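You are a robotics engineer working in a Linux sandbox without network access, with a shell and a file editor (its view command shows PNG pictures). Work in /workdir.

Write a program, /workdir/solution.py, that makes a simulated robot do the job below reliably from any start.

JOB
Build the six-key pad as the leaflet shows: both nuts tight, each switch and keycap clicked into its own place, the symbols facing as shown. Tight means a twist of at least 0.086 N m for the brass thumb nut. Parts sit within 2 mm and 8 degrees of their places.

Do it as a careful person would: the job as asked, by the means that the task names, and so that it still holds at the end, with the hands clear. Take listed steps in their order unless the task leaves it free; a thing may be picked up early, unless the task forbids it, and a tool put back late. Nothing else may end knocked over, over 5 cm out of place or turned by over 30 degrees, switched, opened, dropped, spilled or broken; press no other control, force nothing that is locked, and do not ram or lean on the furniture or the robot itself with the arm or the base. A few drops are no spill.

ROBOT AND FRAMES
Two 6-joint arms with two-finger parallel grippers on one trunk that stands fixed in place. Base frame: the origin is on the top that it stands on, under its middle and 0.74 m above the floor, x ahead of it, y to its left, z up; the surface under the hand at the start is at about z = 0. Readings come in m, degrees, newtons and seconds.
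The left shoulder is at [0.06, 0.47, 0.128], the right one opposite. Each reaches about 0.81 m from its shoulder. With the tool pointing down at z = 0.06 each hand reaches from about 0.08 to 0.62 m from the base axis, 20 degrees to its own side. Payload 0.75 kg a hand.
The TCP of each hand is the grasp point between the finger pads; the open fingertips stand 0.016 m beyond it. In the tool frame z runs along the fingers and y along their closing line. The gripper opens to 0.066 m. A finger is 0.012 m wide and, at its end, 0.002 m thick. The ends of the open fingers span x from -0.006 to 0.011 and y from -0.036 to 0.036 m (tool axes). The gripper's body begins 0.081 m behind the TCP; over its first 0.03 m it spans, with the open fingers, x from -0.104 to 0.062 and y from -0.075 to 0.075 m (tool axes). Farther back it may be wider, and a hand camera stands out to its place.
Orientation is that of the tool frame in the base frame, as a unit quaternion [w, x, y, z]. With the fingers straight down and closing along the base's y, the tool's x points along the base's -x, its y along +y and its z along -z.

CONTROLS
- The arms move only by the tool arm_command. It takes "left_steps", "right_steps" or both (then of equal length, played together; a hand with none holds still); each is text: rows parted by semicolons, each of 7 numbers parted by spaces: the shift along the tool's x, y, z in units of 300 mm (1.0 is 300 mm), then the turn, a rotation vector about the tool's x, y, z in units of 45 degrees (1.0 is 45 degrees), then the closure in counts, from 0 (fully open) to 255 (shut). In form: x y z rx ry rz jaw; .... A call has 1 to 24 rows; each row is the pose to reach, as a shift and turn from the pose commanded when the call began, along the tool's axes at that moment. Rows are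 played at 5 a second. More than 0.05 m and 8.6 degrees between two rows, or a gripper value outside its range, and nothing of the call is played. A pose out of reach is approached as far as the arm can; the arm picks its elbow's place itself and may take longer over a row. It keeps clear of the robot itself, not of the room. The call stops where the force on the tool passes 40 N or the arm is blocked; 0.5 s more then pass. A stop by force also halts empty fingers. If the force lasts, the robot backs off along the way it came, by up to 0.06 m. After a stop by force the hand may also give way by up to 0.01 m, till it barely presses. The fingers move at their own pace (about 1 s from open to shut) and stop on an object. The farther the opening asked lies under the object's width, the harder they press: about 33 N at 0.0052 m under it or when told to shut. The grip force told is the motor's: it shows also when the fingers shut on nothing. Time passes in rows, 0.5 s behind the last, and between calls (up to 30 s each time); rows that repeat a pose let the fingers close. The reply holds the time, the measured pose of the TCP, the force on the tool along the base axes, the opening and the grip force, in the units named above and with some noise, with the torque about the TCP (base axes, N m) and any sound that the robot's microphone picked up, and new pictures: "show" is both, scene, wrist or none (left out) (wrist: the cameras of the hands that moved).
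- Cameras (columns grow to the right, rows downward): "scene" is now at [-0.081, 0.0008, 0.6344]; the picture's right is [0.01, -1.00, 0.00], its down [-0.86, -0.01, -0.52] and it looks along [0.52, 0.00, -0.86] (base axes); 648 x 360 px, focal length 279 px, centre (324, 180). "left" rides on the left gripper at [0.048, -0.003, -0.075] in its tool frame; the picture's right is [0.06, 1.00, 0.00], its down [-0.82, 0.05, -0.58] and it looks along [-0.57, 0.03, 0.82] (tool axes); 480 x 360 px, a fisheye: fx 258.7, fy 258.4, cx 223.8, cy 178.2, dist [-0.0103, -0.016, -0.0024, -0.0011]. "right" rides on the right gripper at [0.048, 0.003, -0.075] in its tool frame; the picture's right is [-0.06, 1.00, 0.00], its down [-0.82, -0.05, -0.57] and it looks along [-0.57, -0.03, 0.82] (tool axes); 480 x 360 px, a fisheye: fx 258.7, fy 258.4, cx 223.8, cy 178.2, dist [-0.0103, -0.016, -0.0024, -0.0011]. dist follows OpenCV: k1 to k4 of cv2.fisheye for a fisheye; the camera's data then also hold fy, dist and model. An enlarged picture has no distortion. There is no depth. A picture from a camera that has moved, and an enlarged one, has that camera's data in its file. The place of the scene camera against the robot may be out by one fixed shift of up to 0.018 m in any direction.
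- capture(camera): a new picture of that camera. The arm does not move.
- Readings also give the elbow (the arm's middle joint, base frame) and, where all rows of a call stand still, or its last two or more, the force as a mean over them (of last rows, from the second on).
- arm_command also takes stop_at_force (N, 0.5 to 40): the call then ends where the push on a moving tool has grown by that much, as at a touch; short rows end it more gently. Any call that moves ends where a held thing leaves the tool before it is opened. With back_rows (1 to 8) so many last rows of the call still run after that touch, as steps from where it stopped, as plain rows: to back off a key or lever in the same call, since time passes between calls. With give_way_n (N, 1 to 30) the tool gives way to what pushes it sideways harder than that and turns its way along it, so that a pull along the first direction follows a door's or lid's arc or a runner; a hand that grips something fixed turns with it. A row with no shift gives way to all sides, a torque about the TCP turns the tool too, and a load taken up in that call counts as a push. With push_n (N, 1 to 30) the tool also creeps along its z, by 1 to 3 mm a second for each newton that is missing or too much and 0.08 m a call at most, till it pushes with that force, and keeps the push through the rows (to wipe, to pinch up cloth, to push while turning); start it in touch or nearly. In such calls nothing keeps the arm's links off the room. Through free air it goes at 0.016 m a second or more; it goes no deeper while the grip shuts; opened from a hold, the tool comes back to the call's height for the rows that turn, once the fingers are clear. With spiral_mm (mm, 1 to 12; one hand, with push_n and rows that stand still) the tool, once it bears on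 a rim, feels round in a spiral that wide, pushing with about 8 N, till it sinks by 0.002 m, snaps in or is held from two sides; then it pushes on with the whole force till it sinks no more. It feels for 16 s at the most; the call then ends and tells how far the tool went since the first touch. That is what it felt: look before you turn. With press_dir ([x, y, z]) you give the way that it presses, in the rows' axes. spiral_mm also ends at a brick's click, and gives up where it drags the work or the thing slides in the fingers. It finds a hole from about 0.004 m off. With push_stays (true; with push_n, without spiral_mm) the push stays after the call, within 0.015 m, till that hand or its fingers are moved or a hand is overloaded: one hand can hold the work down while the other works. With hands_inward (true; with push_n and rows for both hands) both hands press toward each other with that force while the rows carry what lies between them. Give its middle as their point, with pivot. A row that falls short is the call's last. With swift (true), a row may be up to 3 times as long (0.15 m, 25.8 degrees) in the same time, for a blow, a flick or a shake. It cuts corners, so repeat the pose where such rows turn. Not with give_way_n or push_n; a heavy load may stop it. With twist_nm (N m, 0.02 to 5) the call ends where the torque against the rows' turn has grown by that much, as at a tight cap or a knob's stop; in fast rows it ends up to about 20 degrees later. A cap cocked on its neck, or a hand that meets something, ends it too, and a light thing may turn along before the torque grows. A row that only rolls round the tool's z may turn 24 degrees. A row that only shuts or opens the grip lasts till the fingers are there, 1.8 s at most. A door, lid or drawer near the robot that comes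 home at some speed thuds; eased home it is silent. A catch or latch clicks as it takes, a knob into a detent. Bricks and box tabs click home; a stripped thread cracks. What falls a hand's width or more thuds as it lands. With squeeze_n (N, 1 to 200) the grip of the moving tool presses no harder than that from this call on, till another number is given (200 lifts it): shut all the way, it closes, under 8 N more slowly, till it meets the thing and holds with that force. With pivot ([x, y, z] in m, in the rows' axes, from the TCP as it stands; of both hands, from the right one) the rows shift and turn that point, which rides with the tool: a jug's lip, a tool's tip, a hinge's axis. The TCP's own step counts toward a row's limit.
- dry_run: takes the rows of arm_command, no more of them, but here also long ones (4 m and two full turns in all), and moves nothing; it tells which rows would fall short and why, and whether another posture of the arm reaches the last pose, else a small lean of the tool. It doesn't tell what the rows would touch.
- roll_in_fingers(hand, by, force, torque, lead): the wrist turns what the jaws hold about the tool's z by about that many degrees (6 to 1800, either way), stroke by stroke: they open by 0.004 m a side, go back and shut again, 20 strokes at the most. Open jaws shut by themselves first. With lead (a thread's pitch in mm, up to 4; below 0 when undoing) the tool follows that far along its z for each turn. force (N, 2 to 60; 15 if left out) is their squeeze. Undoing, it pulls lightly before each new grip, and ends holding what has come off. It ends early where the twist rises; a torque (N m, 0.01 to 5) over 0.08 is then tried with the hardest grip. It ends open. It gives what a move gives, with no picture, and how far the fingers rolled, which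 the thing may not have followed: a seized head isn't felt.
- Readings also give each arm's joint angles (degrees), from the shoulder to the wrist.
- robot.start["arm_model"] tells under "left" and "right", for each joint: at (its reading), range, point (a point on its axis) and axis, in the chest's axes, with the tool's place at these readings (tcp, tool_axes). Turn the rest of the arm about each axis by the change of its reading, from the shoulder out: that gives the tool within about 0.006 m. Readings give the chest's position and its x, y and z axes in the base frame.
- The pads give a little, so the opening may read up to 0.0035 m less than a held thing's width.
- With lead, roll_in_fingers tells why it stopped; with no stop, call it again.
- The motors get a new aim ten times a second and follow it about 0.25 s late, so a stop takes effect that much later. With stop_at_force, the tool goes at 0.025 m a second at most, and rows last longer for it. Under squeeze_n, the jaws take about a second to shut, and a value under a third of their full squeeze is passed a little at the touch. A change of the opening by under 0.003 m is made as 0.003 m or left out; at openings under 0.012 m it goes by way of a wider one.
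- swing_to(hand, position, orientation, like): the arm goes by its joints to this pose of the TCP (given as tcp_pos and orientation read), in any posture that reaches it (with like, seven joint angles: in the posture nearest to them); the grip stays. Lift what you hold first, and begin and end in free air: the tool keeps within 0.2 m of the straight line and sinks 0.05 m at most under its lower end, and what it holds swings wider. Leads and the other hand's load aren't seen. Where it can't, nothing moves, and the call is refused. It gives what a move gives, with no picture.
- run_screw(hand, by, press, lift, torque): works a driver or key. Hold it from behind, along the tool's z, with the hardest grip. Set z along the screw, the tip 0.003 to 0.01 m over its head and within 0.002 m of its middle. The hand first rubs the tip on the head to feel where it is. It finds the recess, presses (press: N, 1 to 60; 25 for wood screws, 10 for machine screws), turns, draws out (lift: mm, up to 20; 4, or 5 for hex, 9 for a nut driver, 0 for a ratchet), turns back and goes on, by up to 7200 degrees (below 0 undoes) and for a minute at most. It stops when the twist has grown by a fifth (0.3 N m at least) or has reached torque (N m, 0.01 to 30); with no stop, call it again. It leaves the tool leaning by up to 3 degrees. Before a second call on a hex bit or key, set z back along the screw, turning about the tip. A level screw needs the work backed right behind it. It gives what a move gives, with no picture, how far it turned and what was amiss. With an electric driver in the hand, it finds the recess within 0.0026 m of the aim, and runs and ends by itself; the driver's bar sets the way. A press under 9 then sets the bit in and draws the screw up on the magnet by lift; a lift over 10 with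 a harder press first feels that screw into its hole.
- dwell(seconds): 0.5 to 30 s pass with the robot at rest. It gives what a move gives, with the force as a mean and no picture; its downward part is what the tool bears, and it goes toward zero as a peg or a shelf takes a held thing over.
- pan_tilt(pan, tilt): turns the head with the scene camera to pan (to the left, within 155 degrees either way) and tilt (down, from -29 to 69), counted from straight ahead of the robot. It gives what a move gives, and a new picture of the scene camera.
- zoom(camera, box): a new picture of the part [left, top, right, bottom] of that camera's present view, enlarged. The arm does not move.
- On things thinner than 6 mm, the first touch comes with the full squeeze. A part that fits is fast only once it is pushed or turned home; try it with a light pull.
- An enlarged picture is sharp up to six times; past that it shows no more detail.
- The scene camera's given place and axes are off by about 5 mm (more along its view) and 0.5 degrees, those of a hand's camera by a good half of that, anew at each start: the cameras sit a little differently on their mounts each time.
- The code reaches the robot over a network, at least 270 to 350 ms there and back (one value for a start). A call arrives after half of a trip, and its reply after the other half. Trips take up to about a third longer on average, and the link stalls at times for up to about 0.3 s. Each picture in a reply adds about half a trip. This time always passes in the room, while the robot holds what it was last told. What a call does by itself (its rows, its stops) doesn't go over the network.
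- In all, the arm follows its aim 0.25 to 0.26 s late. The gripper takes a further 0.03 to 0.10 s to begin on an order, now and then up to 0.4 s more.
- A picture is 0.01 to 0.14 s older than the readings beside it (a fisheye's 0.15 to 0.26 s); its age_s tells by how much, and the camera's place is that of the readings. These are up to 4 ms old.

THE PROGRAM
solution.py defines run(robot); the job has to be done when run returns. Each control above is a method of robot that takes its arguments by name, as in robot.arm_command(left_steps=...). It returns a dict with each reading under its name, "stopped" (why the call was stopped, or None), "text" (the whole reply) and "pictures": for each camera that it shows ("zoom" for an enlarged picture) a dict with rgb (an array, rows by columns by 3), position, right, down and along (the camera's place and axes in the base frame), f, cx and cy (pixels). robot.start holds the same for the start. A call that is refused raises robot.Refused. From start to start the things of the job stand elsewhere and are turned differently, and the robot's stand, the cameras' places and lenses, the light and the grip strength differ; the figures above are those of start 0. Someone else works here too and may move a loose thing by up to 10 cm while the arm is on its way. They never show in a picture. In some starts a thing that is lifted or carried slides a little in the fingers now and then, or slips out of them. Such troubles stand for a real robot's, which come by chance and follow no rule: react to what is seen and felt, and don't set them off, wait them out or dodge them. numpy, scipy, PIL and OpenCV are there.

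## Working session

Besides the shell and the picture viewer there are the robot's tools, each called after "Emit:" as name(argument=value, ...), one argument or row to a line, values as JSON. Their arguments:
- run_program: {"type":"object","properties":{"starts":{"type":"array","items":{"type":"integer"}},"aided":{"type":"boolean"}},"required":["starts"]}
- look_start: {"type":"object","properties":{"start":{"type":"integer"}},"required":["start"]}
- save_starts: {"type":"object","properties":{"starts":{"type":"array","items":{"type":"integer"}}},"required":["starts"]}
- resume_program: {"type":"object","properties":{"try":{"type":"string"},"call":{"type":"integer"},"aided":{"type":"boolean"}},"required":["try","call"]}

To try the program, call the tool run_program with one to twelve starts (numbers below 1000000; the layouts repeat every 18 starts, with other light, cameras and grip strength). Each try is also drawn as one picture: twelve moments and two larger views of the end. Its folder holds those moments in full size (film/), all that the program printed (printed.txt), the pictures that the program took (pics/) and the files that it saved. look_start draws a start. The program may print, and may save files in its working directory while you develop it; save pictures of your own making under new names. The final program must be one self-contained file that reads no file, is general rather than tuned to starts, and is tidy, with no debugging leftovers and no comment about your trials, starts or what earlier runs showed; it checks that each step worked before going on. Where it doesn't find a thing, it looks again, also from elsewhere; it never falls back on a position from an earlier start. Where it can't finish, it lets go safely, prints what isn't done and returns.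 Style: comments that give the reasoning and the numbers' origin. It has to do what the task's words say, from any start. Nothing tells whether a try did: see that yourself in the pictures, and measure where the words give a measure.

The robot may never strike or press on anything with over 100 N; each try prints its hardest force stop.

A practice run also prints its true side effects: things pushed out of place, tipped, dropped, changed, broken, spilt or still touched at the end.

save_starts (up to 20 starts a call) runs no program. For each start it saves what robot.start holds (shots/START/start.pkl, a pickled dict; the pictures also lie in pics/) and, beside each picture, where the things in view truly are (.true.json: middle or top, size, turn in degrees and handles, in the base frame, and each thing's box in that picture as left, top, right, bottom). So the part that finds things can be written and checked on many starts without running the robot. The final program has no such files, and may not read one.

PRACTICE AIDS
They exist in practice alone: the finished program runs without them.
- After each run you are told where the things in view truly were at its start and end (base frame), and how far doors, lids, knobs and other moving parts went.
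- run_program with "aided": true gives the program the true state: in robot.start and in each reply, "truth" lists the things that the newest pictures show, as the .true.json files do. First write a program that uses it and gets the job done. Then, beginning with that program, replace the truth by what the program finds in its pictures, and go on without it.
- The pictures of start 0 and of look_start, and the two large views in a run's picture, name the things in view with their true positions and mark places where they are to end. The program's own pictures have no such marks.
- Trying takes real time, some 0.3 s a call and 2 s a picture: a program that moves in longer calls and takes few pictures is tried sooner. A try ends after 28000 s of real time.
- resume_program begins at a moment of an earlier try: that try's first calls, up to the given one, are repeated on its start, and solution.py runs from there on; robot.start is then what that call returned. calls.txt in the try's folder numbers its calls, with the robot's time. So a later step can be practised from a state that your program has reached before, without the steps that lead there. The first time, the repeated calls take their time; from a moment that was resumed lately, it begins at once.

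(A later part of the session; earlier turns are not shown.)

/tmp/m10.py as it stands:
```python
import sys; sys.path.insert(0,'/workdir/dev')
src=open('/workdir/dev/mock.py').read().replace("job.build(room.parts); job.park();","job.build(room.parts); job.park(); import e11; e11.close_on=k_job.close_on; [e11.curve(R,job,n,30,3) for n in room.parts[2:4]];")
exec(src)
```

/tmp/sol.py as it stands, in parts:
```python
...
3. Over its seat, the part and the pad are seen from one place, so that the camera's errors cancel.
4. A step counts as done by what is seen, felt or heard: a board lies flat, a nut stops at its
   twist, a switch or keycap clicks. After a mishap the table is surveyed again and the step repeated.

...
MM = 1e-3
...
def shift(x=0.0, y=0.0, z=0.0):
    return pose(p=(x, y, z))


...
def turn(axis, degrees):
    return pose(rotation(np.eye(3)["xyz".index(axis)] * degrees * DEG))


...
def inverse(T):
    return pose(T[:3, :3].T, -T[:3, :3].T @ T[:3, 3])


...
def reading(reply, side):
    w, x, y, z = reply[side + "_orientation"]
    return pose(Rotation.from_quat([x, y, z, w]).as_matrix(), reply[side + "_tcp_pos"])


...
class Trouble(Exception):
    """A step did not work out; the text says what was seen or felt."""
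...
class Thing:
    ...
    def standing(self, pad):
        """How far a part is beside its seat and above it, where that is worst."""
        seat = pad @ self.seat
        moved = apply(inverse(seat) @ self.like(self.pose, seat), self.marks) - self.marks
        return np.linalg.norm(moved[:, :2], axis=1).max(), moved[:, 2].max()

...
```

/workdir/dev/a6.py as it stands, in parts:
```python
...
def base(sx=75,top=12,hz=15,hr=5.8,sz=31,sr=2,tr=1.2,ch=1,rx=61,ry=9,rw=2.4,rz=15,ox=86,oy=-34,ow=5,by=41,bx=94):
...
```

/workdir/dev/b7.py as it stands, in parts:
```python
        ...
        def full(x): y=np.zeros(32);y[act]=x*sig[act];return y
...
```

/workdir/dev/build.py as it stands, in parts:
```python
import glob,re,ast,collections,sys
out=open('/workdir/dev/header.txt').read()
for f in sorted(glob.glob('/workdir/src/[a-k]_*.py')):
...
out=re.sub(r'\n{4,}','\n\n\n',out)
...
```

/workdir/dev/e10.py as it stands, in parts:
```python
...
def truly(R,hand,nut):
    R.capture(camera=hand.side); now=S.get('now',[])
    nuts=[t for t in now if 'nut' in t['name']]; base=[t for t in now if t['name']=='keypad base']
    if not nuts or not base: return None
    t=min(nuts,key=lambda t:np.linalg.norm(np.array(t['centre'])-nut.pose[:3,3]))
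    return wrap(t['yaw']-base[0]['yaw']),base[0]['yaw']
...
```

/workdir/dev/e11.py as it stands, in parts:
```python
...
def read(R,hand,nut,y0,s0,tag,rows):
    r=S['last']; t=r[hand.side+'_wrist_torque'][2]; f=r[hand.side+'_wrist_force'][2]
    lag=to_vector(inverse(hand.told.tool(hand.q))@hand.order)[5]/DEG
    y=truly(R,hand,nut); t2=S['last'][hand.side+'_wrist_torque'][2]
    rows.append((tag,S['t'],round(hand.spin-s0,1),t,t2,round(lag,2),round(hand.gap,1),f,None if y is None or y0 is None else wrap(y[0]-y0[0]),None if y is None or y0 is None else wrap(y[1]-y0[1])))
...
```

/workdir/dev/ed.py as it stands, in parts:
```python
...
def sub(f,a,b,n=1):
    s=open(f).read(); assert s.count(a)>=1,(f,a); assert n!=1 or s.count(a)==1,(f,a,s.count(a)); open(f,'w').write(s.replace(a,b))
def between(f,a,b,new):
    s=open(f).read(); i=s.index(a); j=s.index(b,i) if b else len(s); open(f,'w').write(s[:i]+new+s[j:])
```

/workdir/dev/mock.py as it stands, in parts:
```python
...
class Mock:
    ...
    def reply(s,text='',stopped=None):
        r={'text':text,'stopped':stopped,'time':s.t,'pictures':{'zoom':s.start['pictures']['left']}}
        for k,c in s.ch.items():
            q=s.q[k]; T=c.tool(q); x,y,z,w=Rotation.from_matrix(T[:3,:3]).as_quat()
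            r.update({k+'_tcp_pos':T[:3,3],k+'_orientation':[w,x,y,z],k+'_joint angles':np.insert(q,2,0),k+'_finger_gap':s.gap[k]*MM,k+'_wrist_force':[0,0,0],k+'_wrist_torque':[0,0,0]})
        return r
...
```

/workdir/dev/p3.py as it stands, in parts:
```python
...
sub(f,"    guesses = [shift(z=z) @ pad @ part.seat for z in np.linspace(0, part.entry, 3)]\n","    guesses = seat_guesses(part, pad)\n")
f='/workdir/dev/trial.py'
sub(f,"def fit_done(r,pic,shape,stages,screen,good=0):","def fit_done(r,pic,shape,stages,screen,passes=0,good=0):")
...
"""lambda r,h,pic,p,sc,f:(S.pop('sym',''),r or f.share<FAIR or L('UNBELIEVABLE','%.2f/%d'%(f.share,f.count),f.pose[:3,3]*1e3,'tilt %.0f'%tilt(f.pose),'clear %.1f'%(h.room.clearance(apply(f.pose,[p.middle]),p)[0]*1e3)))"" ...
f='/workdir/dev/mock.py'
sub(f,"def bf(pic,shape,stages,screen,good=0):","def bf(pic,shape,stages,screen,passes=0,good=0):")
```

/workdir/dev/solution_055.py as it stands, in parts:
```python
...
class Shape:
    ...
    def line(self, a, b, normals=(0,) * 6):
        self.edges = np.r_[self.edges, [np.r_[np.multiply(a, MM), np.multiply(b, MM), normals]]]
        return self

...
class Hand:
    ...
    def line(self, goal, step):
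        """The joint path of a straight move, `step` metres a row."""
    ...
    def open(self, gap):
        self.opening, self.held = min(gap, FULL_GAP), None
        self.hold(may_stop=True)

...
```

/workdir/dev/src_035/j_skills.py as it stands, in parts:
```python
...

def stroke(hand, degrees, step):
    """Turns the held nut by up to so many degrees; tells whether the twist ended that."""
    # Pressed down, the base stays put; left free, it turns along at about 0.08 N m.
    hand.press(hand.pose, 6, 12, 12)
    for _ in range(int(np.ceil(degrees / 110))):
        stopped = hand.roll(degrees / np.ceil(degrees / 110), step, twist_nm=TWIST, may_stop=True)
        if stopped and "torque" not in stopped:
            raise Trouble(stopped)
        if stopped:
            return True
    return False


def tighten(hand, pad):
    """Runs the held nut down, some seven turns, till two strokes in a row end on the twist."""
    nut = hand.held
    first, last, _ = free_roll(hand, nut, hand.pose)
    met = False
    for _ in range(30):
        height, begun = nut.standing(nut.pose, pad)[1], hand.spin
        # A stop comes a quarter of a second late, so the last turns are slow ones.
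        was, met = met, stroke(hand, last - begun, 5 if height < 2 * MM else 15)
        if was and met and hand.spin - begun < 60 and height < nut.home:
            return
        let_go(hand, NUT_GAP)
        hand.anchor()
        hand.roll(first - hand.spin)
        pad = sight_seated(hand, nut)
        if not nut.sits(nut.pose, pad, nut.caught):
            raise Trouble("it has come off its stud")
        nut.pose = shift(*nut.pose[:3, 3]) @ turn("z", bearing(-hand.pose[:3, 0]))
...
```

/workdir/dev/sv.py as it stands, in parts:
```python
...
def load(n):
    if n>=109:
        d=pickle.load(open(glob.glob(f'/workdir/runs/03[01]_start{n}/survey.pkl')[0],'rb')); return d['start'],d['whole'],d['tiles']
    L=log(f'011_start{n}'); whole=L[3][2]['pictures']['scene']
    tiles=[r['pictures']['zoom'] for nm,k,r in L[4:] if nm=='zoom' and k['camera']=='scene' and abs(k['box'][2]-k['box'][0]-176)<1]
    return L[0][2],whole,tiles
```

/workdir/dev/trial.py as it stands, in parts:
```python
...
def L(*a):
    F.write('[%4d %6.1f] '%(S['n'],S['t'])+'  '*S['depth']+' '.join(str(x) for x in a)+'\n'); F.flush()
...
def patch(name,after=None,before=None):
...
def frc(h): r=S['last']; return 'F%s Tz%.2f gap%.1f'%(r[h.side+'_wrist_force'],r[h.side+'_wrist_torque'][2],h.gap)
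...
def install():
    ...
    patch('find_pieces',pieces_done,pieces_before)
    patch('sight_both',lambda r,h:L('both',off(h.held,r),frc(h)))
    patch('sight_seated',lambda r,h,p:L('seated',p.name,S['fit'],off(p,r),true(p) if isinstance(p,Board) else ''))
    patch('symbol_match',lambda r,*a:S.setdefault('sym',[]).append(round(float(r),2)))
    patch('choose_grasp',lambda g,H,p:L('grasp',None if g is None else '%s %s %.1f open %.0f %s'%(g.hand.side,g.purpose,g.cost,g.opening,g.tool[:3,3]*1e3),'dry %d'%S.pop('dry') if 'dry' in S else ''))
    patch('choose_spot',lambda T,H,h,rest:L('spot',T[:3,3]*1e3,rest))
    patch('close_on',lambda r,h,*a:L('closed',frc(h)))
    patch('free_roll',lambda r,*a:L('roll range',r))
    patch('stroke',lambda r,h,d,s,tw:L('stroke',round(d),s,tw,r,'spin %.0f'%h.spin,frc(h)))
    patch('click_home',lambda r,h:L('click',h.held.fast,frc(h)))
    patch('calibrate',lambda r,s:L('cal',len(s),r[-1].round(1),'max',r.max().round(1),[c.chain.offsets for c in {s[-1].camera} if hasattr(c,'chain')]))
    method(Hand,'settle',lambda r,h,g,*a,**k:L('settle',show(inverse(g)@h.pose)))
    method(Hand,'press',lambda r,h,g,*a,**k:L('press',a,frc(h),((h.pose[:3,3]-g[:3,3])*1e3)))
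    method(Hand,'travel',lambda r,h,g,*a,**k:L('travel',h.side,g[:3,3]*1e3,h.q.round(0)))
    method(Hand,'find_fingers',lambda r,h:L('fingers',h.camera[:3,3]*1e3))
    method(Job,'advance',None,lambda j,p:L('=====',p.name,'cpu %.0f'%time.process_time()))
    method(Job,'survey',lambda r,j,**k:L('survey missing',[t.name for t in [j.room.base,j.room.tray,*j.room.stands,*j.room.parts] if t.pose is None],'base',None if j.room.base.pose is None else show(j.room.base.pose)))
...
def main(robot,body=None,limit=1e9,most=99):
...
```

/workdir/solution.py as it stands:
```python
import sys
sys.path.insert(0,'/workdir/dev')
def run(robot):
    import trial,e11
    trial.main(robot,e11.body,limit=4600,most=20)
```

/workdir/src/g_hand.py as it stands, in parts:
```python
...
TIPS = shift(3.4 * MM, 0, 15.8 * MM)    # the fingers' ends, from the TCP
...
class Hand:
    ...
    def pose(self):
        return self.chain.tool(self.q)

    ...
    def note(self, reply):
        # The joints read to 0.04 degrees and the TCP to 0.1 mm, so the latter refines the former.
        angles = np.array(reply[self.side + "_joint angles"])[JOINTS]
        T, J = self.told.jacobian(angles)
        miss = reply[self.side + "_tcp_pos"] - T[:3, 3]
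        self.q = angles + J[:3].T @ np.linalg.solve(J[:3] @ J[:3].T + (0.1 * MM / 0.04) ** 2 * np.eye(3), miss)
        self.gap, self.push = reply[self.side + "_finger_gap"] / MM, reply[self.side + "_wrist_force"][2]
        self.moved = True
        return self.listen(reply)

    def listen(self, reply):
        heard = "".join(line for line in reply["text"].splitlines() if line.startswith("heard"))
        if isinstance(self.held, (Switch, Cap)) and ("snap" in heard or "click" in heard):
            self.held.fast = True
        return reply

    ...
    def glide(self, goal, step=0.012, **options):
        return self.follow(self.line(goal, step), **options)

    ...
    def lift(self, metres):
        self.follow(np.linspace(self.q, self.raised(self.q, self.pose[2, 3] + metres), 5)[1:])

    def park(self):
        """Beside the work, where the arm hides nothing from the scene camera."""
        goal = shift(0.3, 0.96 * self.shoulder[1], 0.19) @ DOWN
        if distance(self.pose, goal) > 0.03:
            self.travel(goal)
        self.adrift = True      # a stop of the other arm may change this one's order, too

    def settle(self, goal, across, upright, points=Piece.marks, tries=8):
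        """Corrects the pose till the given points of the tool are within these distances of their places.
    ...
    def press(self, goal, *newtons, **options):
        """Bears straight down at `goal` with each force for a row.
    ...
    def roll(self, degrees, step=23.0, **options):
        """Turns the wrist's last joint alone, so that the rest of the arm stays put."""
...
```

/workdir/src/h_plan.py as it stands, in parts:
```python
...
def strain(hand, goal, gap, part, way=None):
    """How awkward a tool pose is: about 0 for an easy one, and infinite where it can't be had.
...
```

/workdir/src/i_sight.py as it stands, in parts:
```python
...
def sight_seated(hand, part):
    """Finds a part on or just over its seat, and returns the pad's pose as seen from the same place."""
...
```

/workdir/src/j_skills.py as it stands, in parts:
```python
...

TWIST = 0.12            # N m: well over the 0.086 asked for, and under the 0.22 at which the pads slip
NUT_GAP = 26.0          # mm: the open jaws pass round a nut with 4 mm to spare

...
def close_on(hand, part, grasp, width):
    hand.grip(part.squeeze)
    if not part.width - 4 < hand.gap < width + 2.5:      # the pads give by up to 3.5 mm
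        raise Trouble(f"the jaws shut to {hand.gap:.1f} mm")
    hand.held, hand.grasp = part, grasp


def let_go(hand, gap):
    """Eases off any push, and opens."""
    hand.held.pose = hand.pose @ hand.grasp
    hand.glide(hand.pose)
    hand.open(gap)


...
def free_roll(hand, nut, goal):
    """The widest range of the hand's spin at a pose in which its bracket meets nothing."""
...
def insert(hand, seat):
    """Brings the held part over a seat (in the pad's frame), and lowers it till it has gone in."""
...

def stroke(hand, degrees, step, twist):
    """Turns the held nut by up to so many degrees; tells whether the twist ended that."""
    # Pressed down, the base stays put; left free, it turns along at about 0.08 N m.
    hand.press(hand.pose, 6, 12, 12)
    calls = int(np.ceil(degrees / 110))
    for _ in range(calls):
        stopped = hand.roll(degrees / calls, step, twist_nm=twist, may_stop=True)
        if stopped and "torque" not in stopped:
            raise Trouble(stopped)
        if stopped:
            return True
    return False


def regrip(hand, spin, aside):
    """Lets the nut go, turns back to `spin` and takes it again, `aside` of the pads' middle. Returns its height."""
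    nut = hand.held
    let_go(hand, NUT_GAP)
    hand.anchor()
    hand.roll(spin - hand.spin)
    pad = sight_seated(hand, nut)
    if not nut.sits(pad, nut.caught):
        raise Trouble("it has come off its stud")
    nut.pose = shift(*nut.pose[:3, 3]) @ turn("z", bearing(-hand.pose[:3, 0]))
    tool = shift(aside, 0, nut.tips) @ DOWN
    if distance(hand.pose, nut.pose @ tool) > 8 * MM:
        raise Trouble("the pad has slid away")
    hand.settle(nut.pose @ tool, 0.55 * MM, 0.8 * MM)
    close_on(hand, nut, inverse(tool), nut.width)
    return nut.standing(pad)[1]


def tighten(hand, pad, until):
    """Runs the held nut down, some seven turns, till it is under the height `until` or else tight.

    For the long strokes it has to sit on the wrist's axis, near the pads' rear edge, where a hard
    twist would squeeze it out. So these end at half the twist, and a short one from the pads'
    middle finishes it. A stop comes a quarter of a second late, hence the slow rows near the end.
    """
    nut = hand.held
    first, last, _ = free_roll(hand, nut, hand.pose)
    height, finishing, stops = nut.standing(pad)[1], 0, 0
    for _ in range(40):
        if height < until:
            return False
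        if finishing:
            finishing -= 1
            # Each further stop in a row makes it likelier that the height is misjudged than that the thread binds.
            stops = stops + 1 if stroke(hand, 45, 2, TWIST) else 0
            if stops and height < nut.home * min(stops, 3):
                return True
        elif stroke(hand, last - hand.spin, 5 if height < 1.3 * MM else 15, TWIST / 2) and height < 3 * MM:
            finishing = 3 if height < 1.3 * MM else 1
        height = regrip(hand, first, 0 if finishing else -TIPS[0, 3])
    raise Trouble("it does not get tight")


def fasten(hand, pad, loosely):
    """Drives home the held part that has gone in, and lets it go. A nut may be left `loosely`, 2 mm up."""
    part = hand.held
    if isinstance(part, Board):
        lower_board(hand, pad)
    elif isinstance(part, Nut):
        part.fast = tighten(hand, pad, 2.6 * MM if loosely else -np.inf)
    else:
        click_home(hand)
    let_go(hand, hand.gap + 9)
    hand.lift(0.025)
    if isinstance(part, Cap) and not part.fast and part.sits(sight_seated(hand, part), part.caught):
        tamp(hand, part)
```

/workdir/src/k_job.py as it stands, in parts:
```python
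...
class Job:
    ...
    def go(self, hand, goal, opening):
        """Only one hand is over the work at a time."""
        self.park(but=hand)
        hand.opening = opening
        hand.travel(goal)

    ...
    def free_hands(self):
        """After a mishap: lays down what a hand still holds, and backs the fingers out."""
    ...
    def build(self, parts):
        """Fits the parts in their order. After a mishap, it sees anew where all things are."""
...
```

Emit:
run_program(
  starts=[248,249,250,251,252,253],
  aided=true,
)

```text
start 248: the program ran to its end; ended at 1355 s after 1015 calls; force stops 0; side effects: none; picture: runs/057_start248/film.png
truly, at the start (base frame, m): keypad base middle [0.28, -0.069, 0.016], turned 4.0 degrees; keypad circuit board middle [0.362, 0.144, 0.016], turned -95.0 degrees; switch plate middle [0.39, -0.278, 0.013], turned -102.0 degrees; brass thumb nut middle [0.41, -0.086, 0.006], turned 136.0 degrees; brass thumb nut middle [0.199, -0.162, 0.006], turned 96.0 degrees; red key switch middle [0.113, 0.166, 0.008], turned -47.0 degrees; yellow key switch middle [0.199, 0.271, 0.008], turned 149.0 degrees; blue key switch middle [0.11, 0.079, 0.008], turned -88.0 degrees; brown key switch middle [0.11, 0.016, 0.008], turned -169.0 degrees; green key switch middle [0.465, 0.297, 0.008], turned -88.0 degrees; purple key switch middle [0.251, 0.088, 0.008], turned -7.0 degrees; white keycap middle [0.119, -0.242, 0.006], turned 161.0 degrees; teal keycap middle [0.166, 0.006, 0.006], turned 81.0 degrees; grey keycap middle [0.422, 0.063, 0.006], turned -16.0 degrees; orange keycap middle [0.277, -0.383, 0.006], turned 79.0 degrees; black keycap middle [0.269, -0.306, 0.006], turned -56.0 degrees
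truly, at the end (base frame, m): keypad base middle [0.28, -0.071, 0.016], turned 4.0 degrees; keypad circuit board middle [0.278, -0.062, 0.021], turned 4.0 degrees; switch plate middle [0.279, -0.071, 0.023], turned 4.0 degrees; brass thumb nut middle [0.205, -0.077, 0.032], turned 12.0 degrees; brass thumb nut middle [0.354, -0.066, 0.032], turned -77.0 degrees; red key switch middle [0.113, 0.166, 0.008], turned -47.0 degrees; yellow key switch middle [0.199, 0.271, 0.008], turned 149.0 degrees; blue key switch middle [0.11, 0.079, 0.008], turned -88.0 degrees; brown key switch middle [0.11, 0.016, 0.008], turned -169.0 degrees; green key switch middle [0.465, 0.297, 0.008], turned -88.0 degrees; purple key switch middle [0.251, 0.088, 0.008], turned -7.0 degrees; white keycap middle [0.119, -0.242, 0.006], turned 161.0 degrees; teal keycap middle [0.166, 0.006, 0.006], turned 81.0 degrees; grey keycap middle [0.422, 0.063, 0.006], turned -16.0 degrees; orange keycap middle [0.277, -0.383, 0.006], turned 79.0 degrees; black keycap middle [0.269, -0.306, 0.006], turned -56.0 degrees
sim 1355 s, real 2292 s, cpu 93 s, calls 1014

start 249: the program ran to its end; ended at 1307 s after 948 calls; force stops 0; side effects: none; picture: runs/057_start249/film.png
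truly, at the start (base frame, m): keypad base middle [0.265, 0.011, 0.016], turned -88.0 degrees; keypad circuit board middle [0.36, 0.226, 0.016], turned -91.0 degrees; switch plate middle [0.348, -0.218, 0.017], turned -89.0 degrees; brass thumb nut middle [0.355, -0.023, 0.006], turned 155.0 degrees; red key switch middle [0.169, 0.346, 0.008], turned -101.0 degrees; yellow key switch middle [0.19, 0.146, 0.008], turned -99.0 degrees; blue key switch middle [0.341, 0.387, 0.008], turned 75.0 degrees; brown key switch middle [0.179, -0.024, 0.008], turned 49.0 degrees; green key switch middle [0.371, 0.08, 0.008], turned 54.0 degrees; purple key switch middle [0.416, 0.201, 0.008], turned -38.0 degrees; white keycap middle [0.225, -0.154, 0.006], turned 2.0 degrees; teal keycap middle [0.17, -0.273, 0.006], turned -116.0 degrees; grey keycap middle [0.207, -0.227, 0.006], turned -130.0 degrees; orange keycap middle [0.388, -0.095, 0.006], turned -50.0 degrees; black keycap middle [0.132, 0.075, 0.006], turned 134.0 degrees; pink keycap middle [0.106, 0.001, 0.006], turned 95.0 degrees
truly, at the end (base frame, m): keypad base middle [0.264, 0.01, 0.016], turned -88.0 degrees; keypad circuit board middle [0.273, 0.011, 0.021], turned -88.0 degrees; switch plate middle [0.264, 0.011, 0.023], turned -88.0 degrees; brass thumb nut middle [0.266, -0.065, 0.032], turned -170.0 degrees; brass thumb nut middle [0.261, 0.085, 0.032], turned -68.0 degrees; red key switch middle [0.169, 0.346, 0.008], turned -101.0 degrees; yellow key switch middle [0.19, 0.146, 0.008], turned -99.0 degrees; brown key switch middle [0.179, -0.024, 0.008], turned 49.0 degrees; green key switch middle [0.371, 0.08, 0.008], turned 54.0 degrees; purple key switch middle [0.416, 0.201, 0.008],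 turned -38.0 degrees; white keycap middle [0.225, -0.154, 0.006], turned 2.0 degrees; teal keycap middle [0.17, -0.273, 0.006], turned -116.0 degrees; grey keycap middle [0.207, -0.227, 0.006], turned -130.0 degrees; orange keycap middle [0.388, -0.095, 0.006], turned -50.0 degrees; black keycap middle [0.132, 0.075, 0.006], turned 134.0 degrees; pink keycap middle [0.106, 0.001, 0.006], turned 95.0 degrees
sim 1306 s, real 2196 s, cpu 83 s, calls 947

start 250: the program ran to its end; ended at 1181 s after 888 calls; force stops 0; side effects: none; picture: runs/057_start250/film.png
truly, at the start (base frame, m): keypad base middle [0.298, -0.034, 0.016], turned -93.0 degrees; keypad circuit board middle [0.368, 0.225, 0.016], turned -85.0 degrees; switch plate middle [0.308, -0.288, 0.003], turned -84.0 degrees; brass thumb nut middle [0.398, -0.104, 0.006], turned -26.0 degrees; brass thumb nut middle [0.167, 0.054, 0.006], turned 82.0 degrees; red key switch middle [0.104, -0.06, 0.008], turned -46.0 degrees; yellow key switch middle [0.38, 0.021, 0.008], turned -125.0 degrees; blue key switch middle [0.125, 0.257, 0.008], turned 45.0 degrees; brown key switch middle [0.417, 0.097, 0.008], turned -48.0 degrees; green key switch middle [0.452, 0.153, 0.008], turned -54.0 degrees; purple key switch middle [0.376, -0.063, 0.008], turned -149.0 degrees; white keycap middle [0.197, -0.267, 0.006], turned -106.0 degrees; teal keycap middle [0.223, -0.053, 0.006], turned -124.0 degrees; grey keycap middle [0.24, -0.211, 0.006], turned -27.0 degrees; orange keycap middle [0.428, -0.009, 0.006], turned -72.0 degrees; black keycap middle [0.435, -0.113, 0.006], turned 88.0 degrees
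truly, at the end (base frame, m): keypad base middle [0.298, -0.035, 0.016], turned -93.0 degrees; keypad circuit board middle [0.307, -0.036, 0.021], turned -93.0 degrees; switch plate middle [0.298, -0.035, 0.023], turned -93.0 degrees; brass thumb nut middle [0.301, 0.039, 0.032], turned 155.0 degrees; brass thumb nut middle [0.294, -0.11, 0.032], turned -85.0 degrees; red key switch middle [0.104, -0.06, 0.008], turned -46.0 degrees; yellow key switch middle [0.38, 0.021, 0.008], turned -125.0 degrees; blue key switch middle [0.125, 0.257, 0.008], turned 45.0 degrees; brown key switch middle [0.417, 0.097, 0.008], turned -48.0 degrees; green key switch middle [0.452, 0.153, 0.008], turned -54.0 degrees; purple key switch middle [0.376, -0.063, 0.008], turned -149.0 degrees; white keycap middle [0.197, -0.267, 0.006], turned -106.0 degrees; teal keycap middle [0.223, -0.053, 0.006], turned -124.0 degrees; grey keycap middle [0.24, -0.211, 0.006], turned -27.0 degrees; orange keycap middle [0.428, -0.009, 0.006], turned -72.0 degrees; black keycap middle [0.435, -0.113, 0.006], turned 88.0 degrees
sim 1180 s, real 1888 s, cpu 90 s, calls 887

start 251: the program ran to its end; ended at 1221 s after 884 calls; force stops 0; side effects: none; picture: runs/057_start251/film.png
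truly, at the start (base frame, m): keypad base middle [0.294, -0.076, 0.016], turned -83.0 degrees; keypad circuit board middle [0.367, 0.155, 0.016], turned -90.0 degrees; switch plate middle [0.376, -0.325, 0.017], turned -96.0 degrees; brass thumb nut middle [0.209, -0.096, 0.006], turned 59.0 degrees; brass thumb nut middle [0.152, -0.271, 0.006], turned 170.0 degrees; red key switch middle [0.438, -0.03, 0.008], turned -152.0 degrees; yellow key switch middle [0.426, 0.242, 0.008], turned -19.0 degrees; blue key switch middle [0.457, 0.17, 0.008], turned 165.0 degrees; brown key switch middle [0.421, 0.068, 0.008], turned 169.0 degrees; green key switch middle [0.308, 0.063, 0.008], turned 35.0 degrees; purple key switch middle [0.416, -0.08, 0.008], turned -10.0 degrees; white keycap middle [0.194, -0.139, 0.006], turned 54.0 degrees; teal keycap middle [0.17, -0.202, 0.006], turned -18.0 degrees; grey keycap middle [0.214, -0.219, 0.006], turned -28.0 degrees; orange keycap middle [0.381, -0.001, 0.006], turned 67.0 degrees; black keycap middle [0.447, -0.339, 0.006], turned -39.0 degrees
truly, at the end (base frame, m): keypad base middle [0.293, -0.078, 0.016], turned -83.0 degrees; keypad circuit board middle [0.302, -0.077, 0.021], turned -82.0 degrees; switch plate middle [0.293, -0.079, 0.023], turned -82.0 degrees; brass thumb nut middle [0.284, -0.004, 0.032], turned -167.0 degrees; brass thumb nut middle [0.303, -0.152, 0.032], turned -30.0 degrees; red key switch middle [0.438, -0.03, 0.008], turned -152.0 degrees; yellow key switch middle [0.426, 0.242, 0.008], turned -19.0 degrees; blue key switch middle [0.457, 0.17, 0.008], turned 165.0 degrees; brown key switch middle [0.421, 0.068, 0.008], turned 169.0 degrees; green key switch middle [0.308, 0.063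, 0.008], turned 35.0 degrees; purple key switch middle [0.416, -0.08, 0.008], turned -10.0 degrees; white keycap middle [0.194, -0.139, 0.006], turned 54.0 degrees; teal keycap middle [0.17, -0.202, 0.006], turned -18.0 degrees; grey keycap middle [0.214, -0.219, 0.006], turned -28.0 degrees; orange keycap middle [0.381, -0.001, 0.006], turned 67.0 degrees; black keycap middle [0.447, -0.339, 0.006], turned -39.0 degrees
sim 1221 s, real 1999 s, cpu 81 s, calls 883

start 252: the program ran to its end; ended at 1287 s after 921 calls; force stops 0; side effects: none; picture: runs/057_start252/film.png
truly, at the start (base frame, m): keypad base middle [0.255, 0.117, 0.016], turned -2.0 degrees; keypad circuit board middle [0.367, 0.305, 0.016], turned -90.0 degrees; switch plate middle [0.341, -0.168, 0.017], turned -98.0 degrees; brass thumb nut middle [0.205, -0.152, 0.006], turned -167.0 degrees; brass thumb nut middle [0.115, 0.179, 0.006], turned -179.0 degrees; red key switch middle [0.386, 0.179, 0.008], turned -36.0 degrees; yellow key switch middle [0.187, 0.365, 0.008], turned -5.0 degrees; blue key switch middle [0.472, 0.347, 0.008], turned -100.0 degrees; brown key switch middle [0.275, -0.035, 0.008], turned 92.0 degrees; green key switch middle [0.24, 0.401, 0.008], turned -135.0 degrees; purple key switch middle [-0.005, 0.238, 0.008], turned 104.0 degrees; white keycap middle [0.186, -0.079, 0.006], turned 136.0 degrees; teal keycap middle [0.405, 0.011, 0.006], turned -164.0 degrees; grey keycap middle [0.414, -0.266, 0.006], turned 2.0 degrees; orange keycap middle [0.419, 0.049, 0.006], turned -13.0 degrees; black keycap middle [0.402, -0.055, 0.006], turned -96.0 degrees
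truly, at the end (base frame, m): keypad base middle [0.255, 0.119, 0.016], turned -2.0 degrees; keypad circuit board middle [0.255, 0.128, 0.021], turned -2.0 degrees; switch plate middle [0.255, 0.119, 0.023], turned -2.0 degrees; brass thumb nut middle [0.18, 0.121, 0.032], turned 20.0 degrees; brass thumb nut middle [0.33, 0.116, 0.032], turned 20.0 degrees; red key switch middle [0.386, 0.179, 0.008], turned -36.0 degrees; yellow key switch middle [0.187, 0.365, 0.008], turned -5.0 degrees; blue key switch middle [0.472, 0.347, 0.008], turned -100.0 degrees; brown key switch middle [0.275, -0.035, 0.008], turned 92.0 degrees; green key switch middle [0.24, 0.401, 0.008], turned -135.0 degrees; purple key switch middle [-0.005, 0.238, 0.008], turned 104.0 degrees; white keycap middle [0.186, -0.079, 0.006], turned 136.0 degrees; teal keycap middle [0.405, 0.011, 0.006], turned -164.0 degrees; grey keycap middle [0.414, -0.266, 0.006], turned 2.0 degrees; orange keycap middle [0.419, 0.049, 0.006], turned -13.0 degrees; black keycap middle [0.402, -0.055, 0.006], turned -96.0 degrees
271s The switch plate: it is not where it was last seen.
sim 1286 s, real 2327 s, cpu 88 s, calls 920

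start 253: the program ran to its end; ended at 1296 s after 920 calls; force stops 0; side effects: none; picture: runs/057_start253/film.png
truly, at the start (base frame, m): keypad base middle [0.311, 0.003, 0.016], turned -94.0 degrees; keypad circuit board middle [0.383, 0.235, 0.016], turned -97.0 degrees; switch plate middle [0.358, -0.255, 0.017], turned -90.0 degrees; brass thumb nut middle [0.112, -0.05, 0.006], turned -175.0 degrees; brass thumb nut middle [0.175, -0.257, 0.006], turned 85.0 degrees; red key switch middle [0.397, 0.003, 0.008], turned -158.0 degrees; yellow key switch middle [0.126, 0.226, 0.008], turned -118.0 degrees; blue key switch middle [0.127, 0.34, 0.008], turned 106.0 degrees; brown key switch middle [0.083, 0.28, 0.008], turned -15.0 degrees; green key switch middle [0.164, 0.153, 0.008], turned -76.0 degrees; purple key switch middle [0.204, -0.137, 0.008], turned 96.0 degrees; white keycap middle [0.186, 0.02, 0.006], turned -123.0 degrees; teal keycap middle [0.268, -0.28, 0.006], turned 120.0 degrees; grey keycap middle [0.388, -0.083, 0.006], turned -154.0 degrees; orange keycap middle [0.4, -0.123, 0.006], turned 174.0 degrees; black keycap middle [0.28, -0.208, 0.006], turned -99.0 degrees
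truly, at the end (base frame, m): keypad base middle [0.309, 0.002, 0.016], turned -94.0 degrees; keypad circuit board middle [0.318, 0.002, 0.021], turned -94.0 degrees; switch plate middle [0.309, 0.003, 0.023], turned -94.0 degrees; brass thumb nut middle [0.314, 0.077, 0.032], turned 3.0 degrees; brass thumb nut middle [0.304, -0.073, 0.032], turned -86.0 degrees; red key switch middle [0.397, 0.003, 0.008], turned -158.0 degrees; yellow key switch middle [0.126, 0.226, 0.008], turned -118.0 degrees; blue key switch middle [0.127, 0.34, 0.008], turned 106.0 degrees; brown key switch middle [0.083, 0.28, 0.008], turned -15.0 degrees; green key switch middle [0.164, 0.153, 0.008], turned -76.0 degrees; purple key switch middle [0.204, -0.137, 0.008], turned 96.0 degrees; white keycap middle [0.186, 0.02, 0.006], turned -123.0 degrees; teal keycap middle [0.268, -0.28, 0.006], turned 120.0 degrees; grey keycap middle [0.388, -0.083, 0.006], turned -154.0 degrees; orange keycap middle [0.4, -0.123, 0.006], turned 174.0 degrees; black keycap middle [0.28, -0.208, 0.006], turned -99.0 degrees
sim 1295 s, real 2255 s, cpu 76 s, calls 919
```

```bash
cd /workdir; cp dev/solution_055.py solution.py; grep -hi 'heard' runs/057_start*/trace.txt | cut -c15-120 | sort | uniq -c; cat > dev/curves.py <<'EOF'
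import pickle,glob,sys,numpy as np,cv2
fs=sorted(glob.glob('/workdir/runs/%s_start*/curve_*.pkl'%sys.argv[1])); W,H=640,300; tiles=[]
for f in fs:
    sq,step,rows=pickle.load(open(f,'rb')); im=np.full((H,W,3),255,np.uint8)
    X=lambda i:int(30+i*11.5); Y=lambda t:int(H/2-t*480)
    for t in (-.2,-.1,0,.086,.15,.2,.25): cv2.line(im,(25,Y(t)),(W,Y(t)),(150,150,255) if t==.086 else (215,215,215),1); cv2.putText(im,'%.2f'%t,(0,Y(t)+4),0,.33,(0,0,0),1)
    for i,r in enumerate(rows):
        c={'f':(150,150,150),'t':(200,0,0),'h':(0,0,220),'o':(0,0,0),'b':(200,0,200)}[r[0]]
        cv2.circle(im,(X(i),Y((r[3]+r[4])/2)),3,c,-1)
        if r[8] is not None: cv2.drawMarker(im,(X(i),Y(-r[8]*.005)),(0,150,0),cv2.MARKER_CROSS,6)
        cv2.drawMarker(im,(X(i),int(H-8-(r[6]-15)*12)),(0,140,255),cv2.MARKER_SQUARE,3)
    cv2.putText(im,'%s %s sq%d'%(f[-15:-12],f[-5],sq),(40,16),0,.55,(0,0,0),1); tiles.append(im)
while len(tiles)%3: tiles.append(tiles[0]*0)
cv2.imwrite('/tmp/curves.png',np.vstack([np.hstack(tiles[i:i+3]) for i in range(0,len(tiles),3)]))
EOF
python dev/curves.py 057
```

```text
(no output)
```

View /tmp/curves.png

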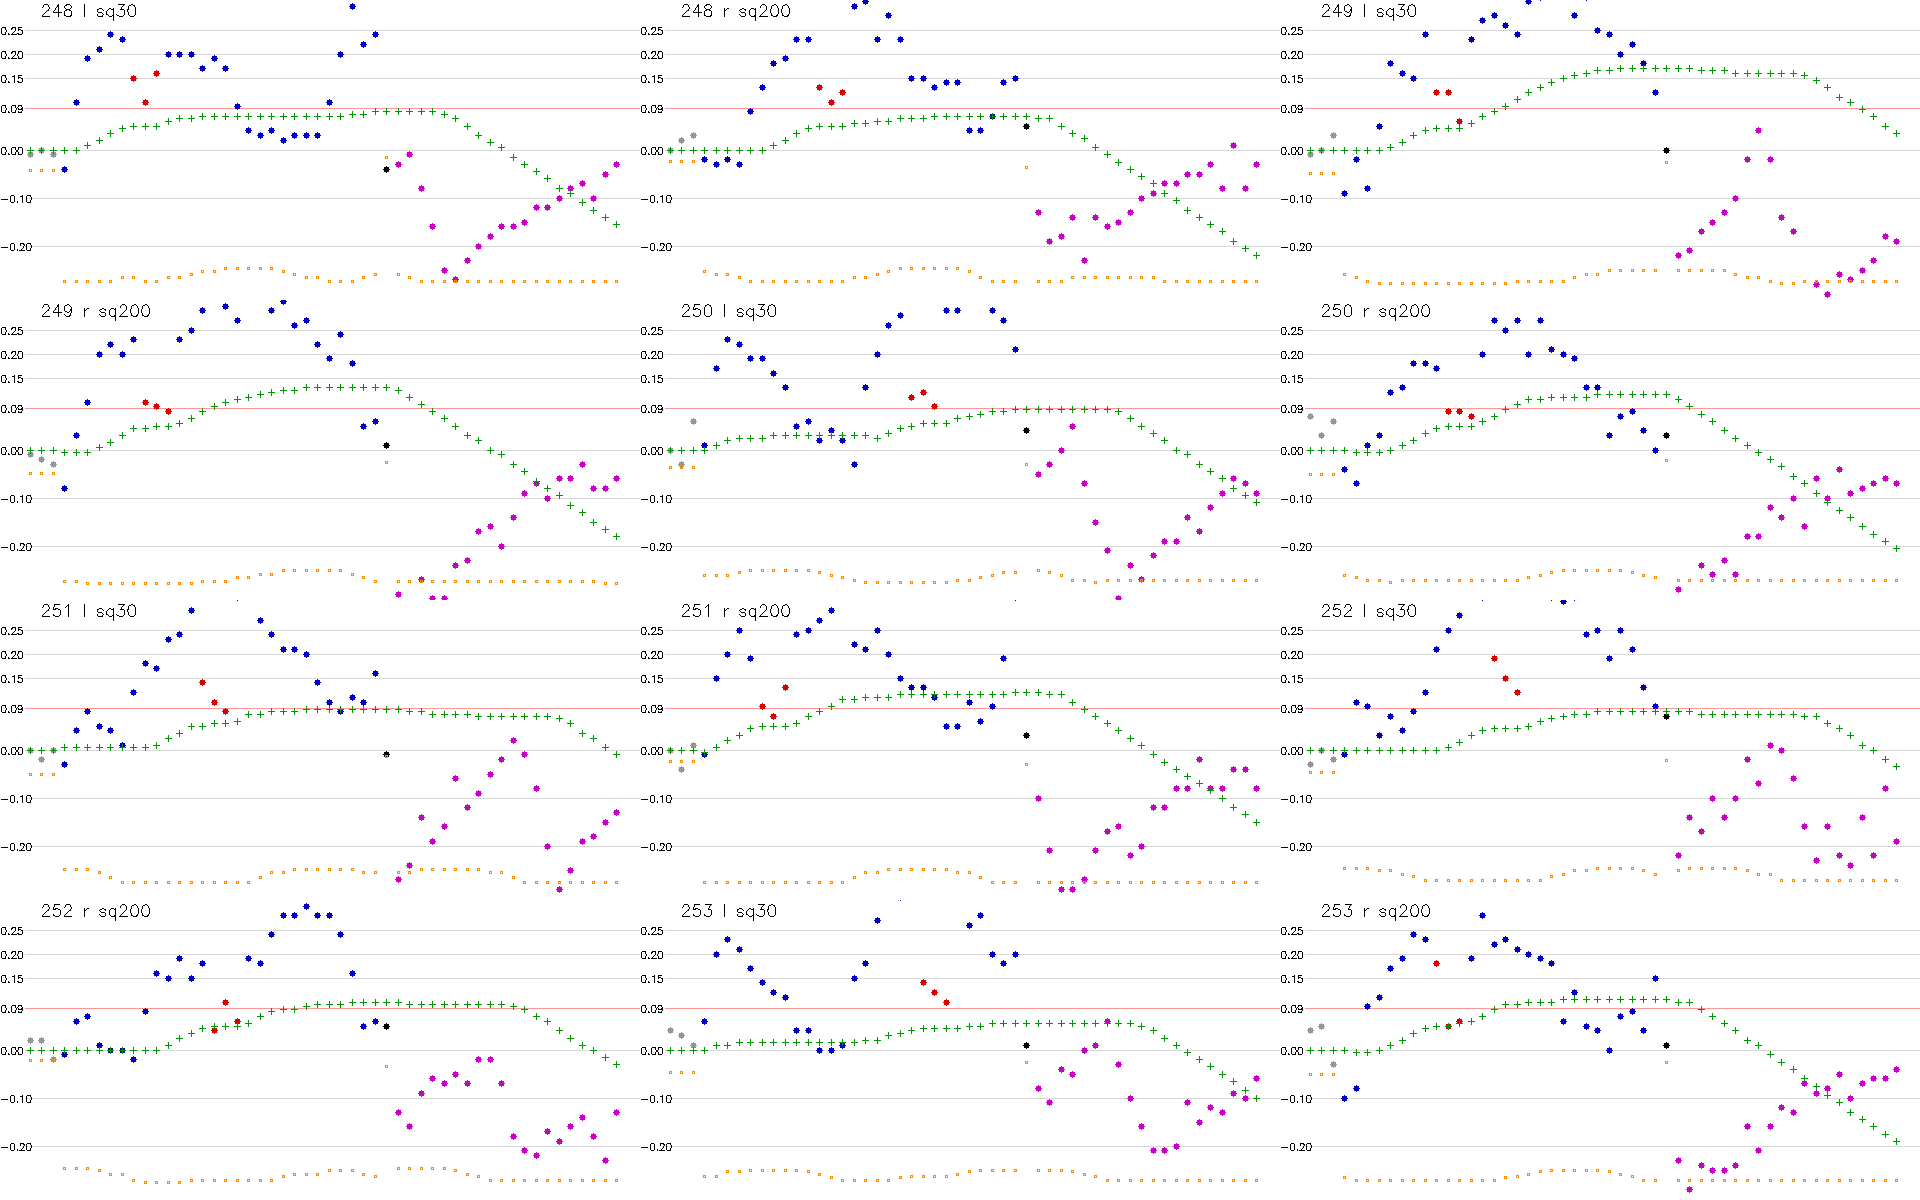

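```bash
cd /workdir; cp -r src dev/src_055; cat > /tmp/t2.py <<'EOF'
import sys; sys.path.insert(0,'/workdir/dev')
from ed import *
G,J='/workdir/src/g_hand.py','/workdir/src/j_skills.py'
sub(G,'''        self.moved = True
        return self.listen(reply)
''','''        self.twist = reply[self.side + "_wrist_torque"][2]      # counts up against a nut that is driven down
        self.moved = True
        return self.listen(reply)
''')
sub(J,'''TWIST = 0.12            # N m: well over the 0.086 asked for, and under the 0.22 at which the pads slip
''','''# Twists in N m. The job asks for 0.086, and friction in the wrist and the thread adds up to 0.06 to a reading.
TIGHT = 0.15            # so this much has to be read
FIRM = 0.2              # and this is aimed at; the pads slip round a nut from about 0.23 on
SNUG = 0.06             # a rise by this much ends a long stroke
''')
between(J,'def stroke(','def regrip','''def stroke(hand, degrees, step):
    """Turns the held nut by up to so many degrees; tells whether a rising twist ended that."""
    # Pressed down, the base stays put; left free, it turns along at about 0.08 N m.
    hand.press(hand.pose, 6, 12, 12)
    calls = int(np.ceil(degrees / 110))
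    for _ in range(calls):
        stopped = hand.roll(degrees / calls, step, twist_nm=SNUG, may_stop=True)
        if stopped and "torque" not in stopped:
            raise Trouble(stopped)
        if stopped:
            return True
    return False


def wring(hand):
    """Turns the held nut on in small steps till it is firm, or by 60 degrees. Returns the twist that it has borne.

    A stop on rising torque would not do here: the jaws' grip on the knurl alone twists by 0.1 N m either way.
    """
    hand.press(hand.pose, 6, 12, 12)
    twists = [0.0, 0.0]
    for _ in range(20):
        hand.roll(3)        # adds about 0.015 N m
        twists = sorted(twists + [hand.twist])
        if twists[-3] >= FIRM:      # readings scatter by 0.03, so three have to agree
            break
    return twists[-3]


''')
between(J,'def tighten(','def fasten','''def tighten(hand, pad, until):
    """Runs the held nut down, some seven turns, till it is under the height `until` or else tight.

    For the long strokes it has to sit on the wrist's axis, near the pads' rear edge, where a hard
    twist would squeeze it out. So these end when it is snug, and short ones from the pads'
    middle finish it. A stop comes a quarter of a second late, hence the slow rows near the end.
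    """
    nut = hand.held
    first, last, _ = free_roll(hand, nut, hand.pose)
    height, finishing, tight = nut.standing(pad)[1], 0, 0
    for _ in range(40):
        if height < until:
            return False
        if finishing:
            finishing, twist = finishing - 1, wring(hand)
            tight = tight + 1 if twist >= TIGHT else 0
            # Tight again and again, it is likelier that the grip is weak or the height misjudged than that it binds.
            if (twist >= FIRM or tight > 1) and height < nut.home * min(tight, 3):
                return True
        elif stroke(hand, last - hand.spin, 5 if height < 1.3 * MM else 15) and height < 3 * MM:
            finishing = 3 if height < 1.3 * MM else 1
        height = regrip(hand, first, 0 if finishing else -TIPS[0, 3])
    raise Trouble("it does not get tight")


''')
sub('/workdir/dev/header.txt','''a nut stops at its
   twist, a switch''','''a nut bears its
   twist, a switch''')
sub('/workdir/dev/trial.py',"patch('stroke',lambda r,h,d,s,tw:L('stroke',round(d),s,tw,r,'spin %.0f'%h.spin,frc(h)))",
"patch('stroke',lambda r,h,d,s:L('stroke',round(d),s,r,'spin %.0f'%h.spin,frc(h)))\n    patch('wring',lambda r,h:L('WRING',r,'turned %.0f'%(h.spin-S['spin']),frc(h)),lambda h:S.__setitem__('spin',h.spin))")
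sub('/workdir/dev/mock.py',"k+'_wrist_torque':[0,0,0]","k+'_wrist_torque':[0,0,.25*(s.turned>2500)]")
EOF
python /tmp/t2.py && python dev/build.py /tmp/sol.py && (cd dev; OMP_NUM_THREADS=1 python mock.py 103 2>&1 | tail -3; grep WRING /tmp/mock103/trace.txt)
python - <<'EOF'
import pickle,glob,numpy as np
for f in sorted(glob.glob('/workdir/runs/057_start*/curve_*.pkl')):
    sq,step,rows=pickle.load(open(f,'rb')); t=sorted(r[3] for r in rows if r[0]=='t')
    b=[(-r[8],-r[3]) for r in rows if r[0]=='b' and r[8] is not None]; b=np.array([y for x,y in zip(b,b[1:]) if x[0]-y[0]>=2])
    k=b[b[:,0]>-22]; p=np.polyfit(k[:,0],k[:,1],1) if len(k)>3 else [0,0]
    print(f[-15:-12],f[-5],'max',t[-1],'third',t[-3],'back slope %.4f at0 %.3f'%tuple(p),'floor',b[b[:,0]<-28,1].mean().round(3) if (b[:,0]<-28).any() else None)
EOF
```

```text
unused: ['run']
twice: []
  local unused is_home {'pad'}
2493 lines; longest 120 over 120: 0
left 8 right 8 done 103 sim 1615 s, real 61 s, cpu 61 s, calls 1109
[ 343  547.9]   WRING 0.25 turned 9 F[0, 0, 0] Tz0.25 gap17.0
[ 489  809.3]   WRING 0.25 turned 9 F[0, 0, 0] Tz0.25 gap17.0
248 l max 0.3 third 0.24 back slope 0.0053 at0 0.176 floor 0.03
248 r max 0.31 third 0.28 back slope 0.0040 at0 0.153 floor 0.042
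249 l max 0.4 third 0.32 back slope 0.0052 at0 0.151 floor None
249 r max 0.38 third 0.33 back slope 0.0069 at0 0.181 floor 0.073
250 l max 0.39 third 0.29 back slope 0.0063 at0 0.177 floor None
250 r max 0.27 third 0.27 back slope 0.0060 at0 0.185 floor 0.07
251 l max 0.33 third 0.29 back slope 0.0088 at0 0.141 floor None
251 r max 0.34 third 0.29 back slope 0.0056 at0 0.150 floor 0.08
252 l max 0.44 third 0.33 back slope 0.0029 at0 0.171 floor None
252 r max 0.3 third 0.28 back slope 0.0016 at0 0.171 floor None
253 l max 0.34 third 0.33 back slope 0.0051 at0 0.167 floor None
253 r max 0.28 third 0.23 back slope 0.0056 at0 0.169 floor 0.058
```

```bash
cd /workdir
cat > dev/e12.py <<'EOF'
"""whole job, then unscrew both nuts to measure what they held"""
import trial
from trial import *
from e10 import truly
from e11 import read
def back(R,job,nut):
    room=job.room; nut.mounted=False; nut.pose=room.base.pose@nut.seat; rows=[]
    cost,hand,tool=min(((min(99,strain(h,nut.pose@tool,24,nut))+min(50,strain(h,nut.pose@tool@turn('z',-70),18,nut)),h,tool) for h in job.hands for yaw in range(0,360,15)
                        for tool in [turn('z',yaw)@shift(0,0,nut.tips+MM)@DOWN]),key=lambda c:c[0])
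    job.go(hand,nut.pose@tool@shift(z=-.02),24)
    pad=sight_seated(hand,nut); nut.pose=pose(pad[:3,:3],nut.pose[:3,3])
    hand.glide(nut.pose@tool@shift(z=-2*MM),5*MM); hand.settle(nut.pose@tool,.5*MM,.8*MM)
    y0=truly(R,hand,nut); s0=hand.spin
    hand.roll(6)
    for _ in range(3): hand.roll(-2); read(R,hand,nut,y0,s0,'f',rows)
    nut.squeeze=200; close_on(hand,nut,inverse(tool),nut.width); hand.press(hand.pose,6,12,12)
    try:
        for i in range(24): hand.roll(-3,may_stop=True); read(R,hand,nut,y0,s0,'b',rows)
    finally: pickle.dump((cost,3,rows),open('curve_%s.pkl'%nut.name[:1],'wb'))
    let_go(hand,24); hand.lift(.03); nut.mounted=True
def body(R):
    k_job.run(R); job=S['job']
    R.capture(camera='scene'); pickle.dump(S.get('now'),open('truth_built.pkl','wb'))
    for nut in job.room.parts[2:4]:
        if nut.mounted:
            try: back(R,job,nut)
            except Trouble as t: print('test failed',t); job.free_hands(); nut.mounted=True
    job.park()
EOF
cat > dev/backs.py <<'EOF'
import pickle,glob,sys,numpy as np
for f in sorted(glob.glob('/workdir/runs/%s_start*/curve_*.pkl'%sys.argv[1])):
    _,_,rows=pickle.load(open(f,'rb')); free=-np.mean([r[3] for r in rows if r[0]=='f'])
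    b=[(r[8],-r[3]) for r in rows if r[0]=='b' and r[8] is not None]; b=np.array([y for x,y in zip(b,b[1:]) if y[0]-x[0]>=2]).reshape(-1,2)
    k=b[b[:,0]<35]; p=np.polyfit(k[:,0],k[:,1],1) if len(k)>3 else [0,0]
    print(f[-15:-12],f[-5],'free %.2f peak %.2f slope %.4f at0 %.3f n %d last'%(free,max(-r[3] for r in rows),*p,len(k)),b[-3:].tolist())
EOF
sed -i 's/import e11; e11.close_on=k_job.close_on; \[e11.curve(R,job,n,30,3)/import e12; e12.close_on=k_job.close_on; [e12.back(R,job,n)/' /tmp/m10.py; (cd dev; OMP_NUM_THREADS=1 python /tmp/m10.py 103 2>&1 | tail -5); python -c "
import pickle
print([pickle.load(open('/tmp/mock103/curve_%s.pkl'%k,'rb'))[0] for k in 'lr'])"
cat > solution.py <<'EOF'
import sys
sys.path.insert(0,'/workdir/dev')
def run(robot):
    import trial,e12
    trial.main(robot,e12.body,limit=4600,most=20)
EOF
```

```text
left 8 right 8 done 103 sim 1743 s, real 62 s, cpu 62 s, calls 1250
[2.709483445941187, 2.741359601483774]
```

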